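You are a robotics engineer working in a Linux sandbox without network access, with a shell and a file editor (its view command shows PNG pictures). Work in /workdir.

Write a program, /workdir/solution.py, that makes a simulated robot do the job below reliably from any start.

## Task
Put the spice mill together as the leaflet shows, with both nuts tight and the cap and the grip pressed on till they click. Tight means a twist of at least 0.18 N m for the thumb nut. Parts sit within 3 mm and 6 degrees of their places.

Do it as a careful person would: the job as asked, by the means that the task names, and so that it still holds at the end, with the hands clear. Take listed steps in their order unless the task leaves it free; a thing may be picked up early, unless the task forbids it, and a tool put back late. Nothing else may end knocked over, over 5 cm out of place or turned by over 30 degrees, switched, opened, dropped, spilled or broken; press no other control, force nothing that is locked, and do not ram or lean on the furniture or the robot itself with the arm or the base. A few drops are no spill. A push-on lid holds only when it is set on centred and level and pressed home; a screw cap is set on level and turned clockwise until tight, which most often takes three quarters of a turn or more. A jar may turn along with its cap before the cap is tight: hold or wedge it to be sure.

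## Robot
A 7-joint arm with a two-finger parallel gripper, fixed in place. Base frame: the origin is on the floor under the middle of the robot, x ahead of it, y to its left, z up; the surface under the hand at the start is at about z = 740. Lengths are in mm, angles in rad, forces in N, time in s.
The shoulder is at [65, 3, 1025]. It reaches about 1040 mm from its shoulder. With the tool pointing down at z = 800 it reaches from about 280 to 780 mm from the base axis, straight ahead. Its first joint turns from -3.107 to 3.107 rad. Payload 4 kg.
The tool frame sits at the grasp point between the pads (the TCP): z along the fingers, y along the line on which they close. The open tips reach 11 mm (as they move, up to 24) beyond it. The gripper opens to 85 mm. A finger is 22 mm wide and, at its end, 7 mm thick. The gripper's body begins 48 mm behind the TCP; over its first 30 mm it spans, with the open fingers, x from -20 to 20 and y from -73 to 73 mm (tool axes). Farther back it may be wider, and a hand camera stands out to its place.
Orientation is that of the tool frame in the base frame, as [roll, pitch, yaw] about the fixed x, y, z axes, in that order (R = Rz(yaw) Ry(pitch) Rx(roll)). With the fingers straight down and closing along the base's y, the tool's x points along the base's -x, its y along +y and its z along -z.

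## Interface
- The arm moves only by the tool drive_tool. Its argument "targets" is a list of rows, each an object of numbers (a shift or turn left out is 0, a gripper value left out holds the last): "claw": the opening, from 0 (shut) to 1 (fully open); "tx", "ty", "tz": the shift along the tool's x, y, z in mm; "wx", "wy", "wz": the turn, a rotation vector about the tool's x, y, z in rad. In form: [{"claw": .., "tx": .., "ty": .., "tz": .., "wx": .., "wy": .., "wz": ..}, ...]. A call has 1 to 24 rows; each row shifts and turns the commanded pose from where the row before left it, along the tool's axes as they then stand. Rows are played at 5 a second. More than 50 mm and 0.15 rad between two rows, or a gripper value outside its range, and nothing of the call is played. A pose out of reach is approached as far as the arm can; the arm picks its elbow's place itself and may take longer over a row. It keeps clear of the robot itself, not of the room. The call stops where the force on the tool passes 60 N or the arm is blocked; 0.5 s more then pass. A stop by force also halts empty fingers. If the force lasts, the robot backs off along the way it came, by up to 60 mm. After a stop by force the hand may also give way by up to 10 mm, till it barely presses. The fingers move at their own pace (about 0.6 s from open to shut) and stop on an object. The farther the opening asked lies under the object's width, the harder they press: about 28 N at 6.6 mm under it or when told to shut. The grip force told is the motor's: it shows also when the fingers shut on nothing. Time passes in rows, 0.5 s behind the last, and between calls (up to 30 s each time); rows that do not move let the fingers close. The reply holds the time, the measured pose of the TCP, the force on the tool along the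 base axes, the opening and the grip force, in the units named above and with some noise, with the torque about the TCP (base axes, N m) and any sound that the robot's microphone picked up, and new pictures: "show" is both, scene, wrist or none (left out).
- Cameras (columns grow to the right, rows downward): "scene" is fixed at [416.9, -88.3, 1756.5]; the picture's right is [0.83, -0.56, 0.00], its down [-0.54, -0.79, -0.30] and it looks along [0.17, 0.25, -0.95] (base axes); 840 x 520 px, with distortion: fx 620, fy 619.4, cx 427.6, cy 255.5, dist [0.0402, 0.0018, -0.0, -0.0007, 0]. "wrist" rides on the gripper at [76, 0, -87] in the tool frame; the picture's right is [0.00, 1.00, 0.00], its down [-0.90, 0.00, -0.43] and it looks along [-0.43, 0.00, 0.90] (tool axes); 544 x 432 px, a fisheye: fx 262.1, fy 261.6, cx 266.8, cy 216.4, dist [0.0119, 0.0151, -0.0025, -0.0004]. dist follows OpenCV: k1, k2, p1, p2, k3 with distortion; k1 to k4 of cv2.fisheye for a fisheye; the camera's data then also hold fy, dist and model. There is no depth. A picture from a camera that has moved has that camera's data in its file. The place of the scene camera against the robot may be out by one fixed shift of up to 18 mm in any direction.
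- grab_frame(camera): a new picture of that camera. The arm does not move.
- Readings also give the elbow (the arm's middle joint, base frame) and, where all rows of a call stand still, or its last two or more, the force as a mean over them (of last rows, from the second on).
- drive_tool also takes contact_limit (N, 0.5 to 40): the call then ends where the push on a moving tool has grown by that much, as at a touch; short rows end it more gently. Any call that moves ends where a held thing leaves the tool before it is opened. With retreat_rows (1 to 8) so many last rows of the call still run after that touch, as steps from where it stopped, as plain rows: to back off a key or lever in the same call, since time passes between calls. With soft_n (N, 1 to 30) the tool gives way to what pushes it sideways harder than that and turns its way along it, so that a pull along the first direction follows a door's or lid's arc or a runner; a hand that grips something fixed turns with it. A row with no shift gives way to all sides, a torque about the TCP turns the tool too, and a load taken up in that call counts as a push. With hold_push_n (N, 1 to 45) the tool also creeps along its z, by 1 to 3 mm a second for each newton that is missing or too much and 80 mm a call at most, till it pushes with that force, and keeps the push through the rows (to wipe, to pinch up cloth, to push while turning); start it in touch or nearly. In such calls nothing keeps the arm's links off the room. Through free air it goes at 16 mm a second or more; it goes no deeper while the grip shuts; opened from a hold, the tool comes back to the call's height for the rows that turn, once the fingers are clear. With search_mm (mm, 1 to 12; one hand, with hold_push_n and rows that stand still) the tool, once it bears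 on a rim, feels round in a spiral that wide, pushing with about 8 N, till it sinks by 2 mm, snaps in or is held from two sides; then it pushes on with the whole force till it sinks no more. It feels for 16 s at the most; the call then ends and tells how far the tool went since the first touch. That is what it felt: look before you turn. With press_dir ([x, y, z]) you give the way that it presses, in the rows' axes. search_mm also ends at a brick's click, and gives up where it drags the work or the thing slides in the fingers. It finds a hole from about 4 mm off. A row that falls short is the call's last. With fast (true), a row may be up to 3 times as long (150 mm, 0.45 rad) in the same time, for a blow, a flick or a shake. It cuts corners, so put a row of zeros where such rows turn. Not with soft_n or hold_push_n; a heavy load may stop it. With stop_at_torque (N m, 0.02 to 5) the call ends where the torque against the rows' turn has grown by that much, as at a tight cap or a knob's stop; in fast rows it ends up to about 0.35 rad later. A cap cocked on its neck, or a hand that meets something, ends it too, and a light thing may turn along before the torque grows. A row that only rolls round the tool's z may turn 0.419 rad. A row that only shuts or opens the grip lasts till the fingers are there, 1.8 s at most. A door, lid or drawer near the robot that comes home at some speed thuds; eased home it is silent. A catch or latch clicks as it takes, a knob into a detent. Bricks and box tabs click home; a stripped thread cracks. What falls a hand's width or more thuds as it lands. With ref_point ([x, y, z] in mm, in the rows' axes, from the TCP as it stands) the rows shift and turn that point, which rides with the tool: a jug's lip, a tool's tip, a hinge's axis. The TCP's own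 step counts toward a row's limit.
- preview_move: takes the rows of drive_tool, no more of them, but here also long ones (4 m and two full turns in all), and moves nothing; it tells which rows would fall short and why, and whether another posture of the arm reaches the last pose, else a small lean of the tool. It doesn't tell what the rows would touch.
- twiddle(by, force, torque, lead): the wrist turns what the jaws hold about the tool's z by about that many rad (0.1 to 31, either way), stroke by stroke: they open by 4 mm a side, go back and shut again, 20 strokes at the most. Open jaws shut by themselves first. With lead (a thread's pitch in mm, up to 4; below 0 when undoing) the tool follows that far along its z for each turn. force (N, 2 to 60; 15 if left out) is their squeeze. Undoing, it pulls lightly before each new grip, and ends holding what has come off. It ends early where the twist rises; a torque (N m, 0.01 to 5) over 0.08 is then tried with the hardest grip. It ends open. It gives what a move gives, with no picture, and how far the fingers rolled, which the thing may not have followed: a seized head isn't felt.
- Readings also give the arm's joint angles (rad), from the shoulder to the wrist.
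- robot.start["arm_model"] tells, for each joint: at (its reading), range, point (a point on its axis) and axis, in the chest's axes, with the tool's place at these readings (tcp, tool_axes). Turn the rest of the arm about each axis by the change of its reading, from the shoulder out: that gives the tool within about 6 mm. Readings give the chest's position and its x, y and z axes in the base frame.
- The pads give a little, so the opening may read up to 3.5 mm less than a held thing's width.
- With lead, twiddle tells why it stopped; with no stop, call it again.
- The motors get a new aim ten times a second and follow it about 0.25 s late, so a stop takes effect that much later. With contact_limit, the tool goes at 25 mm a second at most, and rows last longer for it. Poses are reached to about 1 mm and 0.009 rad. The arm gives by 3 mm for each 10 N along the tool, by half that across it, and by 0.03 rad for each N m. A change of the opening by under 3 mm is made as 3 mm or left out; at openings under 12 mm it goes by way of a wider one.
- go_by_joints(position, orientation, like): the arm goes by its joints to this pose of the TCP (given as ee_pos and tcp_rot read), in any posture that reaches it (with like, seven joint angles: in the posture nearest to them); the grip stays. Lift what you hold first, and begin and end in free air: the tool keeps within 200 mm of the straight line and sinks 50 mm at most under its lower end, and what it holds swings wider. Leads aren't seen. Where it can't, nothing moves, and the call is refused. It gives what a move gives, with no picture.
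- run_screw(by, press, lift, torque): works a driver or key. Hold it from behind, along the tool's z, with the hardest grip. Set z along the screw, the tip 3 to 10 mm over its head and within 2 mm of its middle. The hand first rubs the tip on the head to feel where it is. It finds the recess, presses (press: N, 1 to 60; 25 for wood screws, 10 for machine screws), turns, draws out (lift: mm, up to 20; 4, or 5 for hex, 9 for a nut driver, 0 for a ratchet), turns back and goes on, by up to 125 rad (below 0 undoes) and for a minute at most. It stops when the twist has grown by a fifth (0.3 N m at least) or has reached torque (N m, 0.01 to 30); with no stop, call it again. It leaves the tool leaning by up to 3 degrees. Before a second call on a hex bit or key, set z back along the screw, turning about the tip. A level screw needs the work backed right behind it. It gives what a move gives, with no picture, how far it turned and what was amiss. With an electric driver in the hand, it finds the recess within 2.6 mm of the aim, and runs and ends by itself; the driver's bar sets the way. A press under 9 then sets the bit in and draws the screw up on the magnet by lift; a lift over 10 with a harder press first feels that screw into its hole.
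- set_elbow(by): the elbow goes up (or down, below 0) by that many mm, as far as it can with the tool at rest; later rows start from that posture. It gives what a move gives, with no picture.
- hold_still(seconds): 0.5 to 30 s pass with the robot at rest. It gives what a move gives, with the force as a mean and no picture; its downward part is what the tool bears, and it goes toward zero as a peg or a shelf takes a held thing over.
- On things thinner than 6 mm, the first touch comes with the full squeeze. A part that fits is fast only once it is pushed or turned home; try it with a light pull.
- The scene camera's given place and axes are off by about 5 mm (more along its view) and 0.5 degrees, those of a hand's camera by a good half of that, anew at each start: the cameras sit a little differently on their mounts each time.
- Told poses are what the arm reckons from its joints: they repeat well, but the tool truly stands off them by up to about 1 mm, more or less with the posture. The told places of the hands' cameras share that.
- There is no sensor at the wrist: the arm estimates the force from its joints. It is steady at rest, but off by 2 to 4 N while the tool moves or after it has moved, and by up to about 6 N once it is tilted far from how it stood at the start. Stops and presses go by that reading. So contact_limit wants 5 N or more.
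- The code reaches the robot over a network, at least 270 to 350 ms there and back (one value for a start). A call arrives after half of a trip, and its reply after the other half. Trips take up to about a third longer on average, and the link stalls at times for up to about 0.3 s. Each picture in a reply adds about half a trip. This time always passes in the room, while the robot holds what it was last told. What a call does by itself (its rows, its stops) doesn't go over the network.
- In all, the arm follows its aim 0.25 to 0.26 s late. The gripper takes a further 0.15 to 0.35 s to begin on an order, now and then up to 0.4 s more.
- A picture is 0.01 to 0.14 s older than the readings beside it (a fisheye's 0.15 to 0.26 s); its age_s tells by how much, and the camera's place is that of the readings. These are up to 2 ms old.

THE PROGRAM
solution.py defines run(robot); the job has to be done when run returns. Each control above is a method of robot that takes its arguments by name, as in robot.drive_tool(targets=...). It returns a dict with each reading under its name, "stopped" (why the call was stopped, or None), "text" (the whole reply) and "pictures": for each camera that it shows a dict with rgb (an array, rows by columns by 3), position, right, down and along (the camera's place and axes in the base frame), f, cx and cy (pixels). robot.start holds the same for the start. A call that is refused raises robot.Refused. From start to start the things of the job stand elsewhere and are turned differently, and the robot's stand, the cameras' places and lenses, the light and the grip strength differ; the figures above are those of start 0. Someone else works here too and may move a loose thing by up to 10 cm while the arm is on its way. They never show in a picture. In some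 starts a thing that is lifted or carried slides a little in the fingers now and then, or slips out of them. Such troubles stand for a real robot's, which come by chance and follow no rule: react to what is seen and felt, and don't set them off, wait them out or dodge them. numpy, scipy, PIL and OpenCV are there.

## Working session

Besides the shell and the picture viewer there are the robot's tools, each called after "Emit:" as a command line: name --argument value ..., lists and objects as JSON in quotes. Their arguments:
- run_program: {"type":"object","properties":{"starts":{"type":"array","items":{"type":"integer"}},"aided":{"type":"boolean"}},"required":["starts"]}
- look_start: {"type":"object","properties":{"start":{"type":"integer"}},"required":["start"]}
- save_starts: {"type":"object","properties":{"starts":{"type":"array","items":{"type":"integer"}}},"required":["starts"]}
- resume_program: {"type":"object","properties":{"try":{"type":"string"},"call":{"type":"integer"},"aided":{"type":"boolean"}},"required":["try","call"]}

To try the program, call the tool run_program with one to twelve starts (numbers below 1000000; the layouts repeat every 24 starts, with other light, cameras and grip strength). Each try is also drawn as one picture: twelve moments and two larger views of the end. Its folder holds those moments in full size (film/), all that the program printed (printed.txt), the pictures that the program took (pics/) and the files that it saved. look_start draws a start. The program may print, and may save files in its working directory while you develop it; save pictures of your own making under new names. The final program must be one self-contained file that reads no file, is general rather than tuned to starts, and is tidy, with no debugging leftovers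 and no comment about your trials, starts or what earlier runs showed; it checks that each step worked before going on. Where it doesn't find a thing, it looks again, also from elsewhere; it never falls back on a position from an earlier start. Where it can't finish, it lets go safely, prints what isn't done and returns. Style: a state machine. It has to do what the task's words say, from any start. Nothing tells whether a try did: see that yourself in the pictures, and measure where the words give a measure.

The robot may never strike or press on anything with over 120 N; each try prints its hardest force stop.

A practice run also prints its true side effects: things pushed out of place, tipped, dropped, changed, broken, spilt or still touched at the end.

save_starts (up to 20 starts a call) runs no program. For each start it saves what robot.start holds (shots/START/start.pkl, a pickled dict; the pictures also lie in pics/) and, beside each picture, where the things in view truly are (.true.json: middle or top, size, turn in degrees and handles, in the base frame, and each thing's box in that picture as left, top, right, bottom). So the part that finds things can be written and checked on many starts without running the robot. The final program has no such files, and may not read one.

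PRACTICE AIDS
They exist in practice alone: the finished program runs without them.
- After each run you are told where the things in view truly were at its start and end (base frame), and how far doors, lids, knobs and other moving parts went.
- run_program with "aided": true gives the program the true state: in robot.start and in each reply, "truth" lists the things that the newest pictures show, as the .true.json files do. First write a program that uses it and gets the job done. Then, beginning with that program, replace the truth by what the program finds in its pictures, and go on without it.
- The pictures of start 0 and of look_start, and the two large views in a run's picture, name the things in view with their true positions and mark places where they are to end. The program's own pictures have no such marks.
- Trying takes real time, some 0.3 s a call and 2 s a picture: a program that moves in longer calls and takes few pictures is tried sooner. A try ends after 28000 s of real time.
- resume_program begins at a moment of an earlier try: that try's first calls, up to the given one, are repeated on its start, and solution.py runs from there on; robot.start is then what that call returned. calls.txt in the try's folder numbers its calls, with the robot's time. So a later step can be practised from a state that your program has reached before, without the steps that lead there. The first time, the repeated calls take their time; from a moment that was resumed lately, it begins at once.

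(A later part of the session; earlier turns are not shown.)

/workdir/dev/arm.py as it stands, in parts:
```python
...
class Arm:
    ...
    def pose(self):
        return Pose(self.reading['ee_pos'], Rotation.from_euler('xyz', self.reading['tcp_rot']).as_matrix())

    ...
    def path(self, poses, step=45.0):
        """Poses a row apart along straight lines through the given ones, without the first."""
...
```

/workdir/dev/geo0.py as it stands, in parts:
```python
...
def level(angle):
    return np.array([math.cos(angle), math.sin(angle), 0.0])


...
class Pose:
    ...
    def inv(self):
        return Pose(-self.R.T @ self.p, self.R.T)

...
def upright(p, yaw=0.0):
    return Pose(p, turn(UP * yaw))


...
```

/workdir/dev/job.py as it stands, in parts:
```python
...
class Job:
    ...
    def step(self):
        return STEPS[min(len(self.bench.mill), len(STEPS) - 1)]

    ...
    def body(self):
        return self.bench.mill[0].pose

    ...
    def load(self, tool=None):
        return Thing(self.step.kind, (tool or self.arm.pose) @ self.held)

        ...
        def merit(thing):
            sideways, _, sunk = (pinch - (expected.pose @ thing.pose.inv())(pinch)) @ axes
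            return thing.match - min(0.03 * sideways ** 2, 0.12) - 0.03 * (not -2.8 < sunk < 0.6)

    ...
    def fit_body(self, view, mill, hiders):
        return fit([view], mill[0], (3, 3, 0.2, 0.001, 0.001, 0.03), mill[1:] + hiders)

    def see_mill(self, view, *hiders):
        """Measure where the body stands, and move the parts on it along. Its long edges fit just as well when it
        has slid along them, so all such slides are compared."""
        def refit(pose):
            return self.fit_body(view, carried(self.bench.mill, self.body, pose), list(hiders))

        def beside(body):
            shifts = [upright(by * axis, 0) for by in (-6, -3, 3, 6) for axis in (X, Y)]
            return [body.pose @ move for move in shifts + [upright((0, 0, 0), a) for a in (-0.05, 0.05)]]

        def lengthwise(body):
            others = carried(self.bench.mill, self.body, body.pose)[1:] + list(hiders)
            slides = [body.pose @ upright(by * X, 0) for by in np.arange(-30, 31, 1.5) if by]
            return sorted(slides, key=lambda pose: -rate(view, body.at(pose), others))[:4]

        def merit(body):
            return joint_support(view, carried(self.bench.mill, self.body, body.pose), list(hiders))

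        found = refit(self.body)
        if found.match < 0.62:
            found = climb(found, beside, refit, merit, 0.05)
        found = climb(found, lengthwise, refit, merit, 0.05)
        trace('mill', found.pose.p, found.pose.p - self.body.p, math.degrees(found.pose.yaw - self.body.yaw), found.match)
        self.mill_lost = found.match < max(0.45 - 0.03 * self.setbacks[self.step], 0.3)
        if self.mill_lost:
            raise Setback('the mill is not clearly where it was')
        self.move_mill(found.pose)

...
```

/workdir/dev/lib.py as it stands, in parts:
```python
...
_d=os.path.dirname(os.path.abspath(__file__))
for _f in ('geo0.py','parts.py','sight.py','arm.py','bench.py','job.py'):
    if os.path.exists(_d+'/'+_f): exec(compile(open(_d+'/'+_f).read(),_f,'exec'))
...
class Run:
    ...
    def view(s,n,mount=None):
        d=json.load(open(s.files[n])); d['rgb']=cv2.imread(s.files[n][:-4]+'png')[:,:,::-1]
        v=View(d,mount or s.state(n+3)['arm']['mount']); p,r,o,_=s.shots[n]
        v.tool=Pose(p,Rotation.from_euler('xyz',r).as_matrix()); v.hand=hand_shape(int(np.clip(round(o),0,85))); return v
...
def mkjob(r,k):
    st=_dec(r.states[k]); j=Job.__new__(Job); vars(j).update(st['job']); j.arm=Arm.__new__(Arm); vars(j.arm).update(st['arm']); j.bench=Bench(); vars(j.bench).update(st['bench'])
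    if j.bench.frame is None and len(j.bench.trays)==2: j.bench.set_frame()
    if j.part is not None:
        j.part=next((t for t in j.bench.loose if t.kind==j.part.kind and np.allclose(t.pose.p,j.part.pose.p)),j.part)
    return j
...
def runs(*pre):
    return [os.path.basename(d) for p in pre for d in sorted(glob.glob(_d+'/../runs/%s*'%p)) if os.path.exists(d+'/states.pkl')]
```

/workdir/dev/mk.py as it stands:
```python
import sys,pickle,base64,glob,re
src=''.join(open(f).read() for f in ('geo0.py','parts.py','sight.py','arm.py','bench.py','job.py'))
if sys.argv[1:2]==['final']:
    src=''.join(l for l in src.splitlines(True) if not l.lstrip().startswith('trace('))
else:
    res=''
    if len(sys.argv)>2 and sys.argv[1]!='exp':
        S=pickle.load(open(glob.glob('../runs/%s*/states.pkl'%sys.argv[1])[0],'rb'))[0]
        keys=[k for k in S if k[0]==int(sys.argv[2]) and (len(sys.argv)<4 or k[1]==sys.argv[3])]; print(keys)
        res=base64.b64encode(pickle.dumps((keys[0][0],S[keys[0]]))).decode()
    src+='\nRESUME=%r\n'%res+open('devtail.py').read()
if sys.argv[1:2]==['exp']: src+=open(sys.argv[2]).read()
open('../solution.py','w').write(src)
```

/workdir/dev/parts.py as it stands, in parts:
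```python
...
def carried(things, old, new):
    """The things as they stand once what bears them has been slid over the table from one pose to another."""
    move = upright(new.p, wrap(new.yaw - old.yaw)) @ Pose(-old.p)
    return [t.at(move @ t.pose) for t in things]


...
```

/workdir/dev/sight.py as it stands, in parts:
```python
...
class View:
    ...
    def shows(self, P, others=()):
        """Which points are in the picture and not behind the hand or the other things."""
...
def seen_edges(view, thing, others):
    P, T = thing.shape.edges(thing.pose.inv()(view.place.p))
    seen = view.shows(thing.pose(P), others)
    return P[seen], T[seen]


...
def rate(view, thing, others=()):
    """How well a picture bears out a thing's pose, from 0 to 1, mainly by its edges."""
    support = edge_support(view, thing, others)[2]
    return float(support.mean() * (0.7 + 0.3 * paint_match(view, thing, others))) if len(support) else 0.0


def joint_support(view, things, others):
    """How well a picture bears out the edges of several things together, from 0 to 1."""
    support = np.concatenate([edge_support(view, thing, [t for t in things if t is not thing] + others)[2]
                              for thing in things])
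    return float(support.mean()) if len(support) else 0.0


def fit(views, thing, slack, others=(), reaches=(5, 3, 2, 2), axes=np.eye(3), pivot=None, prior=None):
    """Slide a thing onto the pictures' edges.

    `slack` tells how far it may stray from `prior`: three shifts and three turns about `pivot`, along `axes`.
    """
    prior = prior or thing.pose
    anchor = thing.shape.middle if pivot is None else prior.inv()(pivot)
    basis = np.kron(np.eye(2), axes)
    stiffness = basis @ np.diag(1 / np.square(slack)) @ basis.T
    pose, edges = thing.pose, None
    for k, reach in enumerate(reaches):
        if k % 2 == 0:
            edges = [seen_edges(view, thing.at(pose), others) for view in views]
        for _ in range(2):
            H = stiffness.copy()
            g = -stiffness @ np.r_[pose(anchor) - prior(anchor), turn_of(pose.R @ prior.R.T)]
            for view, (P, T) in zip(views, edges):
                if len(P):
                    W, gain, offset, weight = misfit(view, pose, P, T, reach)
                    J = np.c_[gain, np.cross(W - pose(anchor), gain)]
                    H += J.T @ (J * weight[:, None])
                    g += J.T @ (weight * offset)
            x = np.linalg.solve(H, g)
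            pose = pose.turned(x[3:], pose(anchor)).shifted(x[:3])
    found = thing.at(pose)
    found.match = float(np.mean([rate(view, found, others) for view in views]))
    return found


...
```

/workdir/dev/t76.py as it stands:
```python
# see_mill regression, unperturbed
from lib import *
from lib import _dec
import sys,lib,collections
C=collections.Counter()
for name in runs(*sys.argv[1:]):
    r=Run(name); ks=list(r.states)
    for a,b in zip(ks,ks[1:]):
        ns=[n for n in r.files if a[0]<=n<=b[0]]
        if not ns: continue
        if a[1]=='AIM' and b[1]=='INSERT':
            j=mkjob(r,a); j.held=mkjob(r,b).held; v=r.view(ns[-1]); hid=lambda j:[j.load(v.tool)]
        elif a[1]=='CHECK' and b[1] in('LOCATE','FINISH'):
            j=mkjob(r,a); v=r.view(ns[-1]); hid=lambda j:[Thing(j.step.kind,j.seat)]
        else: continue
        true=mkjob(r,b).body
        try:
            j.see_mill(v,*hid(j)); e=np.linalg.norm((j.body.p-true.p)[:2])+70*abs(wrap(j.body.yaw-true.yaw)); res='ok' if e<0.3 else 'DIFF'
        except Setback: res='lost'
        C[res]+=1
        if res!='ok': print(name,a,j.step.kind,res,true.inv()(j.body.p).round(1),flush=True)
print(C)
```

Emit:
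run_program --starts '[306,307,308,309,310,311,312,313]'

```text
start 306: the program ran to its end; ended at 1129 s after 259 calls; force stops 0; side effects: none; picture: runs/043_start306/film.png
truly, at the start (base frame, mm): spice mill body middle [586.0, 75.0, 792.0], turned 107.0 degrees; spice catcher middle [658.0, 362.0, 762.0], turned -89.0 degrees; mill deck middle [755.0, 324.0, 756.0], turned -89.0 degrees; grinding ring middle [574.0, 261.0, 755.0], turned -89.0 degrees; grinding spindle middle [659.0, 252.0, 805.0], turned -89.0 degrees; brass hopper middle [765.0, -216.0, 767.0], turned -94.0 degrees; hopper cover middle [679.0, -150.0, 750.0], turned -94.0 degrees; red collar middle [674.0, -230.0, 750.0], turned -94.0 degrees; crank arm middle [587.0, -200.0, 756.0], turned -94.0 degrees; thumb nut middle [572.0, 401.0, 752.0], turned -89.0 degrees; thumb nut middle [572.0, 339.0, 752.0], turned -89.0 degrees; spindle cap middle [670.0, -290.0, 753.0], turned -94.0 degrees; crank grip middle [515.0, -192.0, 753.0], turned -173.0 degrees; blue mill tray middle [673.0, -210.0, 746.0], turned -94.0 degrees
truly, at the end (base frame, mm): spice mill body middle [553.0, 53.0, 792.0], turned -84.0 degrees; spice catcher middle [540.0, 52.0, 771.0], turned -83.0 degrees; mill deck middle [553.0, 53.0, 821.0], turned -83.0 degrees; grinding ring middle [554.0, 53.0, 822.0], turned -106.0 degrees; brass hopper middle [554.0, 54.0, 854.0], turned -84.0 degrees; hopper cover middle [554.0, 53.0, 881.0], turned -44.0 degrees; red collar middle [554.0, 54.0, 891.0], turned -60.0 degrees; crank arm middle [558.0, 16.0, 906.0], turned -84.0 degrees; thumb nut middle [560.0, -15.0, 843.0], turned -180.0 degrees; thumb nut middle [545.0, 120.0, 843.0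], turned -167.0 degrees; spindle cap middle [554.0, 53.0, 915.0], turned -29.0 degrees; crank grip middle [562.0, -22.0, 920.0], turned -116.0 degrees; blue mill tray middle [673.0, -210.0, 746.0], turned -94.0 degrees; teal mill tray middle [663.0, 322.0, 749.0], turned -89.0 degrees
crank arm: stopped in row 8: the held thing left the tool; the commanded pose is now the measured one
The mill is put together.

start 307: the program ran to its end; ended at 1174 s after 294 calls; force stops 0; side effects: none; picture: runs/043_start307/film.png
truly, at the start (base frame, mm): spice mill body middle [534.0, 506.0, 792.0], turned 149.0 degrees; spice catcher middle [289.0, 695.0, 762.0], turned -41.0 degrees; mill deck middle [383.0, 742.0, 756.0], turned -41.0 degrees; grinding ring middle [309.0, 565.0, 755.0], turned -41.0 degrees; grinding spindle middle [372.0, 623.0, 805.0], turned -41.0 degrees; brass hopper middle [752.0, 371.0, 767.0], turned -45.0 degrees; hopper cover middle [646.0, 349.0, 750.0], turned -45.0 degrees; red collar middle [703.0, 293.0, 750.0], turned -45.0 degrees; crank arm middle [772.0, 82.0, 751.0], turned 41.0 degrees; thumb nut middle [203.0, 657.0, 752.0], turned -41.0 degrees; thumb nut middle [250.0, 616.0, 752.0], turned -41.0 degrees; spindle cap middle [745.0, 250.0, 753.0], turned -45.0 degrees; crank grip middle [705.0, 206.0, 759.0], turned 82.0 degrees; teal mill tray middle [322.0, 673.0, 749.0], turned -41.0 degrees
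truly, at the end (base frame, mm): spice mill body middle [390.0, 377.0, 792.0], turned -41.0 degrees; spice catcher middle [382.0, 367.0, 771.0], turned -42.0 degrees; mill deck middle [391.0, 378.0, 821.0], turned -41.0 degrees; grinding ring middle [391.0, 378.0, 822.0], turned -64.0 degrees; brass hopper middle [390.0, 378.0, 854.0], turned -42.0 degrees; hopper cover middle [391.0, 378.0, 881.0], turned -12.0 degrees; red collar middle [391.0, 379.0, 891.0], turned -19.0 degrees; crank arm middle [418.0, 353.0, 906.0], turned -43.0 degrees; thumb nut middle [441.0, 332.0, 843.0], turned -158.0 degrees; thumb nut middle [339.0, 422.0, 843.0], turned -102.0 degrees; spindle cap middle [391.0, 378.0, 915.0], turned 14.0 degrees; crank grip middle [446.0, 327.0, 920.0], turned 90.0 degrees; blue mill tray middle [687.0, 305.0, 746.0], turned -45.0 degrees; teal mill tray middle [322.0, 673.0, 749.0], turned -41.0 degrees
spice catcher: it does not go in
spice catcher: it does not go in
grinding ring: stopped in row 3: the held thing left the tool; the commanded pose is now the measured one
The mill is put together.

start 308: the program ran to its end; ended at 1097 s after 258 calls; force stops 0; side effects: none; picture: runs/043_start308/film.png
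truly, at the start (base frame, mm): spice mill body middle [635.0, 14.0, 792.0], turned -5.0 degrees; spice catcher middle [647.0, 345.0, 762.0], turned -83.0 degrees; mill deck middle [748.0, 317.0, 756.0], turned -83.0 degrees; grinding ring middle [575.0, 236.0, 755.0], turned -83.0 degrees; grinding spindle middle [660.0, 236.0, 805.0], turned -83.0 degrees; brass hopper middle [754.0, -241.0, 767.0], turned -88.0 degrees; hopper cover middle [662.0, -184.0, 750.0], turned -88.0 degrees; red collar middle [664.0, -264.0, 750.0], turned -88.0 degrees; crank arm middle [571.0, -206.0, 756.0], turned -88.0 degrees; thumb nut middle [558.0, 375.0, 752.0], turned -83.0 degrees; thumb nut middle [565.0, 313.0, 752.0], turned -83.0 degrees; spindle cap middle [666.0, -324.0, 753.0], turned -88.0 degrees; crank grip middle [482.0, -269.0, 753.0], turned 179.0 degrees; tea towel middle [442.0, -549.0, 764.0], its own corners [[556.0, -565.0, 741.0], [463.0, -520.0, 741.0], [324.0, -595.0, 741.0], [390.0, -508.0, 741.0]], 19% lying open; blue mill tray middle [662.0, -245.0, 746.0], turned -88.0 degrees
truly, at the end (base frame, mm): spice mill body middle [560.0, 30.0, 792.0], turned -87.0 degrees; spice catcher middle [546.0, 29.0, 771.0], turned -87.0 degrees; mill deck middle [560.0, 29.0, 821.0], turned -86.0 degrees; grinding ring middle [561.0, 29.0, 822.0], turned -113.0 degrees; brass hopper middle [560.0, 30.0, 854.0], turned -87.0 degrees; hopper cover middle [560.0, 30.0, 881.0], turned -50.0 degrees; red collar middle [560.0, 29.0, 891.0], turned -65.0 degrees; crank arm middle [562.0, -8.0, 905.0], turned -87.0 degrees; thumb nut middle [564.0, -38.0, 843.0], turned 167.0 degrees; thumb nut middle [555.0, 97.0, 843.0], turned -144.0 degrees; spindle cap middle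 [560.0, 29.0, 915.0], turned -32.0 degrees; crank grip middle [564.0, -47.0, 920.0], turned 44.0 degrees; blue mill tray middle [662.0, -245.0, 746.0], turned -88.0 degrees; teal mill tray middle [657.0, 306.0, 749.0], turned -83.0 degrees
crank grip: the arm has come to a limit
The mill is put together.

start 309: the program ran to its end; ended at 1230 s after 288 calls; force stops 0; side effects: none; picture: runs/043_start309/film.png
truly, at the start (base frame, mm): spice mill body middle [472.0, 440.0, 792.0], turned -111.0 degrees; spice catcher middle [304.0, 699.0, 762.0], turned -48.0 degrees; mill deck middle [402.0, 734.0, 756.0], turned -48.0 degrees; grinding ring middle [307.0, 568.0, 755.0], turned -48.0 degrees; grinding spindle middle [377.0, 617.0, 805.0], turned -48.0 degrees; brass hopper middle [760.0, 364.0, 767.0], turned -45.0 degrees; hopper cover middle [654.0, 343.0, 750.0], turned -45.0 degrees; red collar middle [711.0, 286.0, 750.0], turned -45.0 degrees; crank arm middle [650.0, 222.0, 756.0], turned 4.0 degrees; thumb nut middle [213.0, 672.0, 752.0], turned -48.0 degrees; thumb nut middle [255.0, 626.0, 752.0], turned -48.0 degrees; spindle cap middle [754.0, 244.0, 753.0], turned -45.0 degrees; crank grip middle [658.0, 94.0, 753.0], turned -133.0 degrees; tea towel middle [771.0, -76.0, 764.0], its own corners [[863.0, -7.0, 741.0], [765.0, -41.0, 741.0], [720.0, -192.0, 741.0], [706.0, -84.0, 741.0]], 19% lying open; blue mill tray middle [695.0, 299.0, 746.0], turned -45.0 degrees
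truly, at the end (base frame, mm): spice mill body middle [401.0, 377.0, 792.0], turned -43.0 degrees; spice catcher middle [392.0, 368.0, 771.0], turned -43.0 degrees; mill deck middle [401.0, 378.0, 821.0], turned -43.0 degrees; brass hopper middle [400.0, 378.0, 854.0], turned -44.0 degrees; hopper cover middle [401.0, 378.0, 881.0], turned -11.0 degrees; red collar middle [401.0, 378.0, 891.0], turned -27.0 degrees; crank arm middle [428.0, 353.0, 906.0], turned -42.0 degrees; thumb nut middle [451.0, 331.0, 843.0], turned -48.0 degrees; thumb nut middle [351.0, 423.0, 843.0], turned -101.0 degrees; spindle cap middle [401.0, 378.0, 915.0], turned 8.0 degrees; crank grip middle [457.0, 327.0, 920.0], turned -19.0 degrees; blue mill tray middle [695.0, 299.0, 746.0], turned -45.0 degrees; teal mill tray middle [334.0, 673.0, 749.0], turned -48.0 degrees
second thumb nut: stopped in row 9: the held thing left the tool; the commanded pose is now the measured one
The mill is put together.

start 310: the program ran to its end; ended at 1051 s after 243 calls; force stops 0; side effects: none; picture: runs/043_start310/film.png
truly, at the start (base frame, mm): spice mill body middle [687.0, 0.0, 792.0], turned 173.0 degrees; spice catcher middle [663.0, 317.0, 762.0], turned -96.0 degrees; mill deck middle [755.0, 268.0, 756.0], turned -96.0 degrees; grinding ring middle [568.0, 226.0, 755.0], turned -96.0 degrees; grinding spindle middle [652.0, 208.0, 805.0], turned -96.0 degrees; brass hopper middle [754.0, -213.0, 767.0], turned -89.0 degrees; hopper cover middle [663.0, -155.0, 750.0], turned -89.0 degrees; red collar middle [665.0, -235.0, 750.0], turned -89.0 degrees; crank arm middle [538.0, -405.0, 751.0], turned -168.0 degrees; thumb nut middle [582.0,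 366.0, 752.0], turned -96.0 degrees; thumb nut middle [576.0, 304.0, 752.0], turned -96.0 degrees; spindle cap middle [666.0, -295.0, 753.0], turned -89.0 degrees; crank grip middle [565.0, -231.0, 759.0], turned 26.0 degrees; blue mill tray middle [663.0, -215.0, 746.0], turned -89.0 degrees
truly, at the end (base frame, mm): spice mill body middle [564.0, 32.0, 792.0], turned -87.0 degrees; spice catcher middle [551.0, 31.0, 771.0], turned -86.0 degrees; mill deck middle [565.0, 32.0, 821.0], turned -87.0 degrees; grinding ring middle [565.0, 32.0, 822.0], turned -108.0 degrees; brass hopper middle [564.0, 32.0, 854.0], turned -86.0 degrees; hopper cover middle [565.0, 32.0, 881.0], turned -43.0 degrees; red collar middle [564.0, 32.0, 891.0], turned -64.0 degrees; crank arm middle [567.0, -5.0, 906.0], turned -86.0 degrees; thumb nut middle [568.0, -36.0, 843.0], turned 175.0 degrees; thumb nut middle [560.0, 99.0, 843.0], turned -140.0 degrees; spindle cap middle [564.0, 32.0, 915.0], turned -33.0 degrees; crank grip middle [569.0, -43.0, 920.0], turned -113.0 degrees; blue mill tray middle [663.0, -215.0, 746.0], turned -89.0 degrees; teal mill tray middle [664.0, 278.0, 749.0], turned -96.0 degrees
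The mill is put together.

start 311: the program ran to its end; ended at 1130 s after 261 calls; force stops 0; side effects: none; picture: runs/043_start311/film.png
truly, at the start (base frame, mm): spice mill body middle [587.0, -25.0, 792.0], turned -175.0 degrees; spice catcher middle [665.0, 278.0, 762.0], turned -96.0 degrees; mill deck middle [756.0, 228.0, 756.0], turned -96.0 degrees; grinding ring middle [569.0, 188.0, 755.0], turned -96.0 degrees; grinding spindle middle [652.0, 169.0, 805.0], turned -96.0 degrees; brass hopper middle [747.0, -246.0, 767.0], turned -94.0 degrees; hopper cover middle [661.0, -180.0, 750.0], turned -94.0 degrees; red collar middle [656.0, -260.0, 750.0], turned -94.0 degrees; crank arm middle [557.0, -267.0, 756.0], turned -63.0 degrees; thumb nut middle [584.0, 327.0, 752.0], turned -96.0 degrees; thumb nut middle [577.0, 266.0, 752.0], turned -96.0 degrees; spindle cap middle [652.0, -320.0, 753.0], turned -94.0 degrees; crank grip middle [549.0, -435.0, 753.0], turned -139.0 degrees; blue mill tray middle [655.0, -240.0, 746.0], turned -94.0 degrees; teal mill tray middle [665.0, 238.0, 749.0], turned -96.0 degrees; spice mill leaflet middle [927.0, -20.0, 873.0], turned -90.0 degrees
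truly, at the end (base frame, mm): spice mill body middle [561.0, 1.0, 792.0], turned -90.0 degrees; spice catcher middle [549.0, 2.0, 771.0], turned -90.0 degrees; mill deck middle [562.0, 1.0, 821.0], turned -90.0 degrees; grinding ring middle [562.0, 0.0, 822.0], turned -119.0 degrees; brass hopper middle [562.0, 1.0, 854.0], turned -90.0 degrees; hopper cover middle [562.0, 2.0, 881.0], turned -45.0 degrees; red collar middle [562.0, 1.0, 891.0], turned -67.0 degrees; crank arm middle [563.0, -36.0, 905.0], turned -89.0 degrees; thumb nut middle [562.0, -67.0, 843.0], turned 174.0 degrees; thumb nut middle [561.0, 69.0, 843.0], turned -143.0 degrees; spindle cap middle [562.0, 1.0, 915.0], turned -35.0 degrees; crank grip middle [563.0, -75.0, 920.0], turned -55.0 degrees; blue mill tray middle [655.0, -240.0, 746.0], turned -94.0 degrees; teal mill tray middle [665.0, 238.0, 749.0], turned -96.0 degrees
The mill is put together.

start 312: the program ran to its end; ended at 1066 s after 254 calls; force stops 0; side effects: none; picture: runs/043_start312/film.png
truly, at the start (base frame, mm): spice mill body middle [618.0, 80.0, 792.0], turned -61.0 degrees; spice catcher middle [668.0, 382.0, 762.0], turned -93.0 degrees; mill deck middle [762.0, 337.0, 756.0], turned -93.0 degrees; grinding ring middle [578.0, 286.0, 755.0], turned -93.0 degrees; grinding spindle middle [662.0, 272.0, 805.0], turned -93.0 degrees; brass hopper middle [754.0, -172.0, 767.0], turned -92.0 degrees; hopper cover middle [665.0, -109.0, 750.0], turned -92.0 degrees; red collar middle [663.0, -189.0, 750.0], turned -92.0 degrees; crank arm middle [571.0, -194.0, 756.0], turned -62.0 degrees; thumb nut middle [585.0, 426.0, 752.0], turned -93.0 degrees; thumb nut middle [582.0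, 364.0, 752.0], turned -93.0 degrees; spindle cap middle [661.0, -249.0, 753.0], turned -92.0 degrees; crank grip middle [491.0, -104.0, 753.0], turned 49.0 degrees; teal mill tray middle [671.0, 342.0, 749.0], turned -93.0 degrees
truly, at the end (base frame, mm): spice mill body middle [549.0, 91.0, 792.0], turned -80.0 degrees; spice catcher middle [536.0, 89.0, 771.0], turned -80.0 degrees; mill deck middle [549.0, 91.0, 821.0], turned -80.0 degrees; grinding ring middle [549.0, 91.0, 822.0], turned -122.0 degrees; brass hopper middle [549.0, 91.0, 854.0], turned -80.0 degrees; hopper cover middle [549.0, 91.0, 881.0], turned -49.0 degrees; red collar middle [550.0, 91.0, 892.0], turned -50.0 degrees; crank arm middle [556.0, 53.0, 905.0], turned -80.0 degrees; thumb nut middle [561.0, 25.0, 843.0], turned 179.0 degrees; thumb nut middle [537.0, 158.0, 843.0], turned -116.0 degrees; spindle cap middle [550.0, 90.0, 915.0], turned -117.0 degrees; crank grip middle [563.0, 15.0, 919.0], turned -1.0 degrees; blue mill tray middle [662.0, -169.0, 746.0], turned -92.0 degrees; teal mill tray middle [671.0, 342.0, 749.0], turned -93.0 degrees
spindle cap: it is not clearly where it was
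The mill is put together.

start 313: the program ran to its end; ended at 1078 s after 251 calls; force stops 0; side effects: none; picture: runs/043_start313/film.png
truly, at the start (base frame, mm): spice mill body middle [455.0, 483.0, 792.0], turned 177.0 degrees; spice catcher middle [256.0, 728.0, 762.0], turned -42.0 degrees; mill deck middle [350.0, 773.0, 756.0], turned -42.0 degrees; grinding ring middle [274.0, 598.0, 755.0], turned -42.0 degrees; grinding spindle middle [338.0, 654.0, 805.0], turned -42.0 degrees; brass hopper middle [740.0, 380.0, 767.0], turned -43.0 degrees; hopper cover middle [635.0, 354.0, 750.0], turned -43.0 degrees; red collar middle [694.0, 300.0, 750.0], turned -43.0 degrees; crank arm middle [583.0, 286.0, 756.0], turned 101.0 degrees; thumb nut middle [169.0, 691.0, 752.0], turned -42.0 degrees; thumb nut middle [216.0, 650.0, 752.0], turned -42.0 degrees; spindle cap middle [738.0, 259.0, 753.0], turned -43.0 degrees; crank grip middle [700.0, 222.0, 759.0], turned -8.0 degrees
truly, at the end (base frame, mm): spice mill body middle [369.0, 395.0, 792.0], turned -39.0 degrees; spice catcher middle [360.0, 384.0, 771.0], turned -39.0 degrees; mill deck middle [369.0, 394.0, 821.0], turned -39.0 degrees; grinding ring middle [369.0, 394.0, 822.0], turned -73.0 degrees; brass hopper middle [369.0, 395.0, 854.0], turned -38.0 degrees; hopper cover middle [370.0, 395.0, 881.0], turned 6.0 degrees; red collar middle [370.0, 396.0, 891.0], turned -16.0 degrees; crank arm middle [399.0, 373.0, 906.0], turned -38.0 degrees; thumb nut middle [422.0, 352.0, 843.0], turned -141.0 degrees; thumb nut middle [316.0, 437.0, 843.0], turned -101.0 degrees; spindle cap middle [370.0, 396.0, 915.0], turned 11.0 degrees; crank grip middle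 [429.0, 349.0, 920.0], turned -18.0 degrees; blue mill tray middle [678.0, 312.0, 746.0], turned -43.0 degrees; teal mill tray middle [289.0, 705.0, 749.0], turned -42.0 degrees
The mill is put together.
```

```bash
cd /workdir/dev; cat o0.txt o1.txt | awk '{print}' | tail -32; pgrep -fa t76; python - <<'E'
from PIL import Image, ImageDraw
import glob,os
fs=sorted(glob.glob('../runs/043_start309/pics/*_wrist.png'))
print([os.path.basename(f)[:3] for f in fs])
sel=[f for f in fs if 66<=int(os.path.basename(f)[:3])<=125][:7]+fs[-1:]
W,H=408,324
im=Image.new('RGB',(W*4,H*((len(sel)+3)//4)))
for i,f in enumerate(sel):
    a=Image.open(f).resize((W,H)); ImageDraw.Draw(a).text((5,5),os.path.basename(f)[:3],fill='yellow'); im.paste(a,(W*(i%4),H*(i//4)))
im.save('m2.png')
E
```

```text
030_start246 (244, 'AIM') cap DIFF [ 0.1 -0.2 -0. ]
030_start248 (70, 'AIM') spindle DIFF [ 0.4 -0.  -0.1]
030_start248 (151, 'AIM') cover DIFF [ 0.  -0.3 -0. ]
030_start248 (165, 'AIM') collar DIFF [ 0.1 -0.3 -0. ]
030_start248 (206, 'AIM') cap DIFF [-0.  -0.3 -0. ]
030_start249 (50, 'CHECK') deck DIFF [-0.1  0.2 -0. ]
030_start250 (51, 'CHECK') deck DIFF [-4.9 -0.  -0. ]
030_start250 (58, 'AIM') ring DIFF [-4.6 -0.  -0.1]
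030_start250 (77, 'AIM') ring DIFF [-4.2  0.1 -0.1]
031_start254 (178, 'AIM') arm lost [-0.9  4.5 -0. ]
031_start257 (183, 'AIM') arm DIFF [-0.  -0.4  0. ]
031_start259 (183, 'AIM') arm DIFF [-0.   2.8  0. ]
Counter({'ok': 379, 'DIFF': 11, 'lost': 1})
032_start261 (186, 'AIM') cover DIFF [ 0.  -0.3 -0.1]
033_start272 (79, 'AIM') spindle DIFF [ 0.8 -0.  -0.1]
029_start240 (152, 'AIM') cover DIFF [-0.5 -0.  -0.1]
029_start241 (119, 'CHECK') nut DIFF [-1.  -0.3  0. ]
Counter({'ok': 559, 'DIFF': 4})
['000', '003', '004', '006', '007', '009', '010', '012', '013', '015', '016', '024', '030', '031', '041', '050', '051', '060', '068', '069', '076', '085', '086', '092', '094', '095', '106', '107', '115', '124', '125', '132', '150', '151', '165', '166', '167', '168', '175', '179', '180', '181', '182', '189', '206', '207', '213', '220', '221', '229', '236', '237', '238', '245', '249', '250', '251', '252', '253', '260', '268', '269', '276', '284', '291', '292', '298', '302', '305', '306', '307', '313', '319', '330', '331']
```

View /workdir/dev/m2.png

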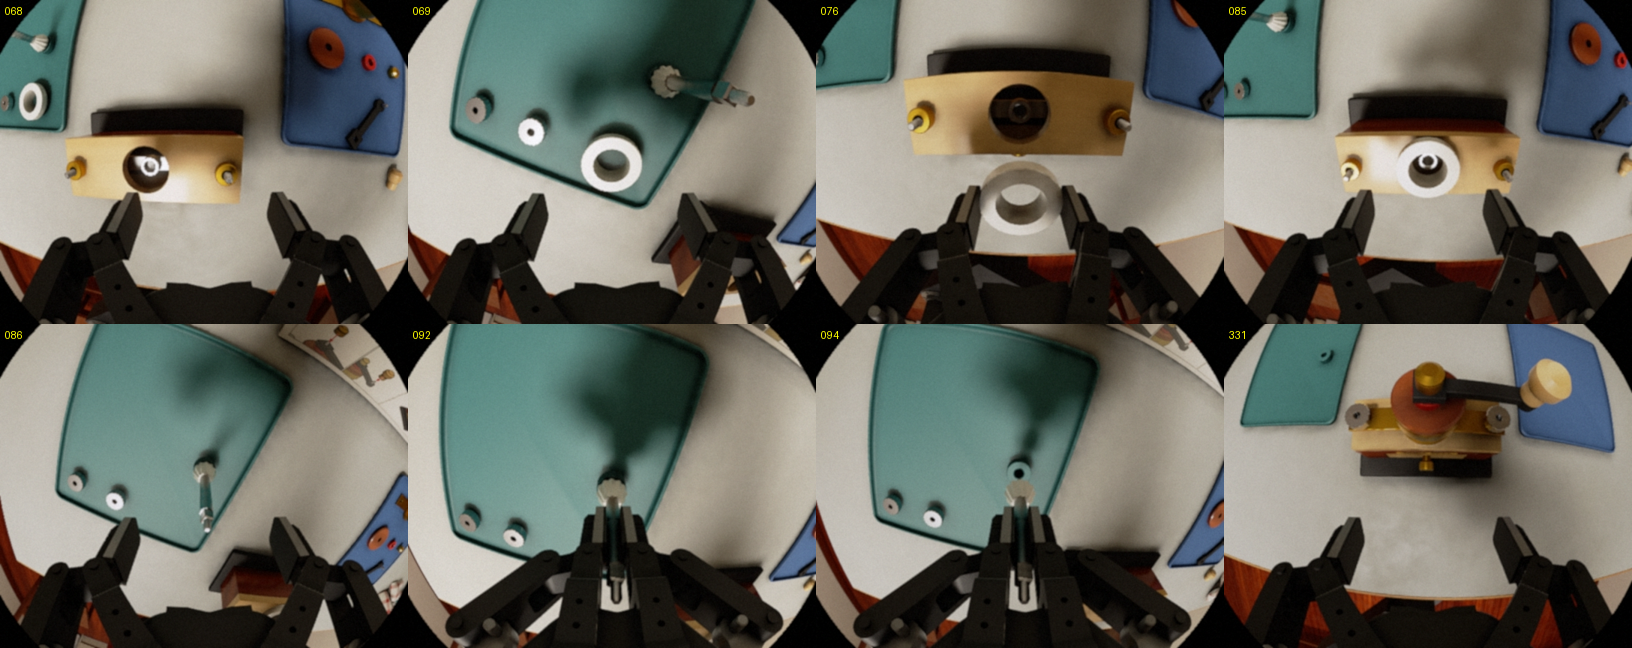

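```bash
cd /workdir/dev; for r in 031_start254 031_start259; do echo $r; grep -E "^\[(1[6-9][0-9])\] (mill|SETBACK|guide|search|in) " ../runs/$r/trace.txt | sed -E 's/  +/ /g' | cut -c1-110; done; cat > t78.py <<'E'
from lib import *
import lib
lib.trace=lambda *a: print('   ',*[np.round(x,2) if not isinstance(x,str) and x is not None else x for x in a])
for name,k in (('031_start254',(178,'AIM')),('031_start259',(183,'AIM'))):
    r=Run(name); ks=list(r.states); b=ks[ks.index(k)+1]; ns=[n for n in r.files if k[0]<=n<=b[0]]
    j=mkjob(r,k); j.held=mkjob(r,b).held; v=r.view(ns[-1]); hid=[j.load(v.tool)]; b0=j.body
    f=j.fit_body(v,j.bench.mill,hid); print('first',b0.inv()(f.pose.p).round(1),round(f.match,2),round(joint_support(v,carried(j.bench.mill,b0,f.pose),hid),2))
    try: j.see_mill(v,*hid)
    except Setback as e: print(e)
    print(round(joint_support(v,j.bench.mill,hid),2))
E
python t78.py
```

```text
031_start254
[165] mill [567.95 40.19 739.71] [ 0.27 0.22 -0.05] 0.02 0.83
[165] guide [ -1.01 -1.43 168.37] 179.94 0.53
[169] in 1.41 [ -1.49 -1.53 147.21] (-0.90, 0.00, 2.60) stopped in row 20: the force on the tool changed by as
[171] mill [567.36 40.21 739.68] [-0.59 0.01 -0.03] 0.14 0.76
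[179] mill [562.97 38.87 739.68] [-4.39 -1.33 0. ] 1.36 0.58
[179] guide [ -0.75 -2.07 168.35] 179.95 0.30
[184] in 20.31 [ -0.94 -1.23 176.11] (-2.00, 0.80, 0.70) stopped in row 4: the force on the tool changed by as
[185] search the tool went since the first touch: [3.6, -0.1, -9.9] | stopped in row 3: it sank and bears agai
[187] in 10.21 [ -1.06 3.52 166.01] (-1.20, -0.50, 0.00) stopped in row 4: the force on the tool changed by as
[188] search the tool went since the first touch: [0.9, 1.5, -9.8] | stopped in row 3: it sank and bears again
[190] mill [566.16 39.84 739.63] [ 3.19 0.97 -0.05] -1.45 0.77
[190] SETBACK it is not home 
031_start259
[161] mill [391. 376.76 739.68] [-0.6 -0.61 -0.02] 0.02 0.76
[169] mill [391.49 377.09 739.62] [ 0.49 0.33 -0.06] 0.01 0.91
[169] guide [ -0.45 -0.65 168.23] -0.01 0.66
[174] in 1.69 [ -0.28 -0.29 148.19] (0.30, -0.50, -0.90) None
[176] mill [391.38 376.57 739.59] [-0.11 -0.53 -0.02] 0.03 0.84
[185] mill [389.97 374.97 739.56] [-1.42 -1.6 -0.04] -0.08 0.64
[185] guide [ -0.64 0.51 168.24] -0.02 0.57
[191] in 0.38 [ -1.18 1.49 156.17] (-0.30, -1.30, 0.10) None
[194] mill [391.25 375.71 739.54] [ 1.28 0.75 -0.01] -0.02 0.94
first [-0.  -1.9  0. ] 0.3 0.31
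    mill [565.49  40.07 739.68] [-1.86 -0.13  0.  ] 0.1 0.3
the mill is not clearly where it was
0.45
first [-0.   0.6 -0. ] 0.59 0.6
    mill [391.76 377.06 739.56] [ 0.38  0.49 -0.03] -0.27 0.59
0.6
```

```bash
cd /workdir/dev; python - <<'E'
s=open('sight.py').read()
a=s.index('def joint_support'); b=s.index('def fit(views, thing, slack,')
s=s[:a]+'''def rate_together(view, things, others):
    """How well a picture bears out several things, each counting by how much of it shows."""
    hiders = [[t for t in things if t is not thing] + others for thing in things]
    shown = [len(seen_edges(view, thing, rest)[0]) for thing, rest in zip(things, hiders)]
    return sum(n * rate(view, thing, rest) for n, thing, rest in zip(shown, things, hiders)) / max(sum(shown), 1)


'''+s[b:]
open('sight.py','w').write(s)
s=open('job.py').read()
s=s.replace("joint_support(","rate_together(")
old="        self.mill_lost = found.match < max(0.45 - 0.03 * self.setbacks[self.step], 0.3)\n"
new="        self.mill_lost = max(found.match, merit(found)) < max(0.45 - 0.03 * self.setbacks[self.step], 0.3)\n"
assert old in s
s=s.replace(old,new)
open('job.py','w').write(s)
E
sed -i 's/joint_support/rate_together/g' t78.py; python t78.py
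cat > t79.py <<'E'
# joint rate at true poses and at far-off fits
from lib import *
import sys,lib
rng=np.random.default_rng(2); A=[]; B=[]
for name in runs(*sys.argv[1:]):
    r=Run(name); ks=list(r.states)
    for a,b in zip(ks,ks[1:]):
        ns=[n for n in r.files if a[0]<=n<=b[0]]
        if not(ns and a[1]=='AIM' and b[1]=='INSERT'): continue
        j=mkjob(r,b); v=r.view(ns[-1]); hid=[j.load(v.tool)]; m=j.bench.mill
        A.append((j.step.kind,rate(v,m[0],m[1:]+hid),rate_together(v,m,hid)))
        for _ in range(3):
            p=j.body@upright(rng.uniform(8,90)*level(rng.uniform(0,6.3)),rng.normal()*0.15)
            f=j.fit_body(v,carried(m,j.body,p),hid)
            if np.linalg.norm(f.pose.p-j.body.p)>3: B.append((f.match,rate_together(v,carried(m,j.body,f.pose),hid)))
for k in dict.fromkeys(a[0] for a in A):
    x=np.array([a[1:] for a in A if a[0]==k]); print(k,len(x),x.min(0),x.mean(0))
B=np.array(B); print(len(B),[(t,(B[:,0]>t).sum(),(B.max(1)>t).sum()) for t in (0.45,0.39,0.3)])
E
(timeout 500 python t79.py 033 > o0.txt 2>&1 &) ; timeout 500 python t79.py 031 > o1.txt 2>&1; sleep 15; cat o0.txt o1.txt
```

```text
first [-0.  -1.9  0. ] 0.3 0.3
    mill [565.49  40.07 739.68] [-1.86 -0.13  0.  ] 0.1 0.3
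the mill is not clearly where it was
0.43
first [-0.   0.6 -0. ] 0.59 0.59
    mill [391.76 377.06 739.56] [ 0.38  0.49 -0.03] -0.27 0.59
0.59
drawer 8 [0.55 0.55] [0.61 0.61]
deck 8 [0.68 0.65] [0.74 0.71]
ring 8 [0.6  0.65] [0.65 0.69]
spindle 9 [0.74 0.42] [0.77 0.65]
hopper 8 [0.79 0.45] [0.84 0.63]
nut 16 [0.76 0.39] [0.82 0.51]
cover 8 [0.78 0.47] [0.84 0.58]
collar 8 [0.78 0.55] [0.85 0.65]
arm 8 [0.61 0.5 ] [0.7  0.56]
cap 8 [0.87 0.48] [0.89 0.56]
grip 8 [0.61 0.4 ] [0.84 0.59]
291 [(0.45, np.int64(2), np.int64(2)), (0.39, np.int64(4), np.int64(4)), (0.3, np.int64(6), np.int64(6))]
drawer 8 [0.53 0.53] [0.61 0.61]
deck 8 [0.66 0.63] [0.74 0.7 ]
ring 8 [0.59 0.65] [0.65 0.69]
spindle 8 [0.69 0.35] [0.74 0.65]
hopper 8 [0.77 0.42] [0.83 0.64]
nut 16 [0.71 0.41] [0.81 0.53]
cover 8 [0.78 0.41] [0.84 0.58]
collar 8 [0.8 0.5] [0.87 0.65]
arm 8 [0.64 0.31] [0.69 0.52]
cap 8 [0.82 0.45] [0.88 0.56]
grip 8 [0.78 0.49] [0.87 0.63]
288 [(0.45, np.int64(3), np.int64(3)), (0.39, np.int64(4), np.int64(4)), (0.3, np.int64(10), np.int64(10))]
```

```bash
cd /workdir/dev; python mk.py final; cd ..; python -m py_compile solution.py && echo ok; grep -c trace solution.py; awk 'length>120' solution.py | wc -l; md5sum solution.py; cp solution.py keep/solution_044.py; cd dev; (nohup python t76.py 030 031 > o0.txt 2>&1 &); (nohup python t76.py 032 033 > o1.txt 2>&1 &)
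```

```text
ok
0
0
643c42445ae0e3a4af43ea3ee2ae8580  solution.py
```

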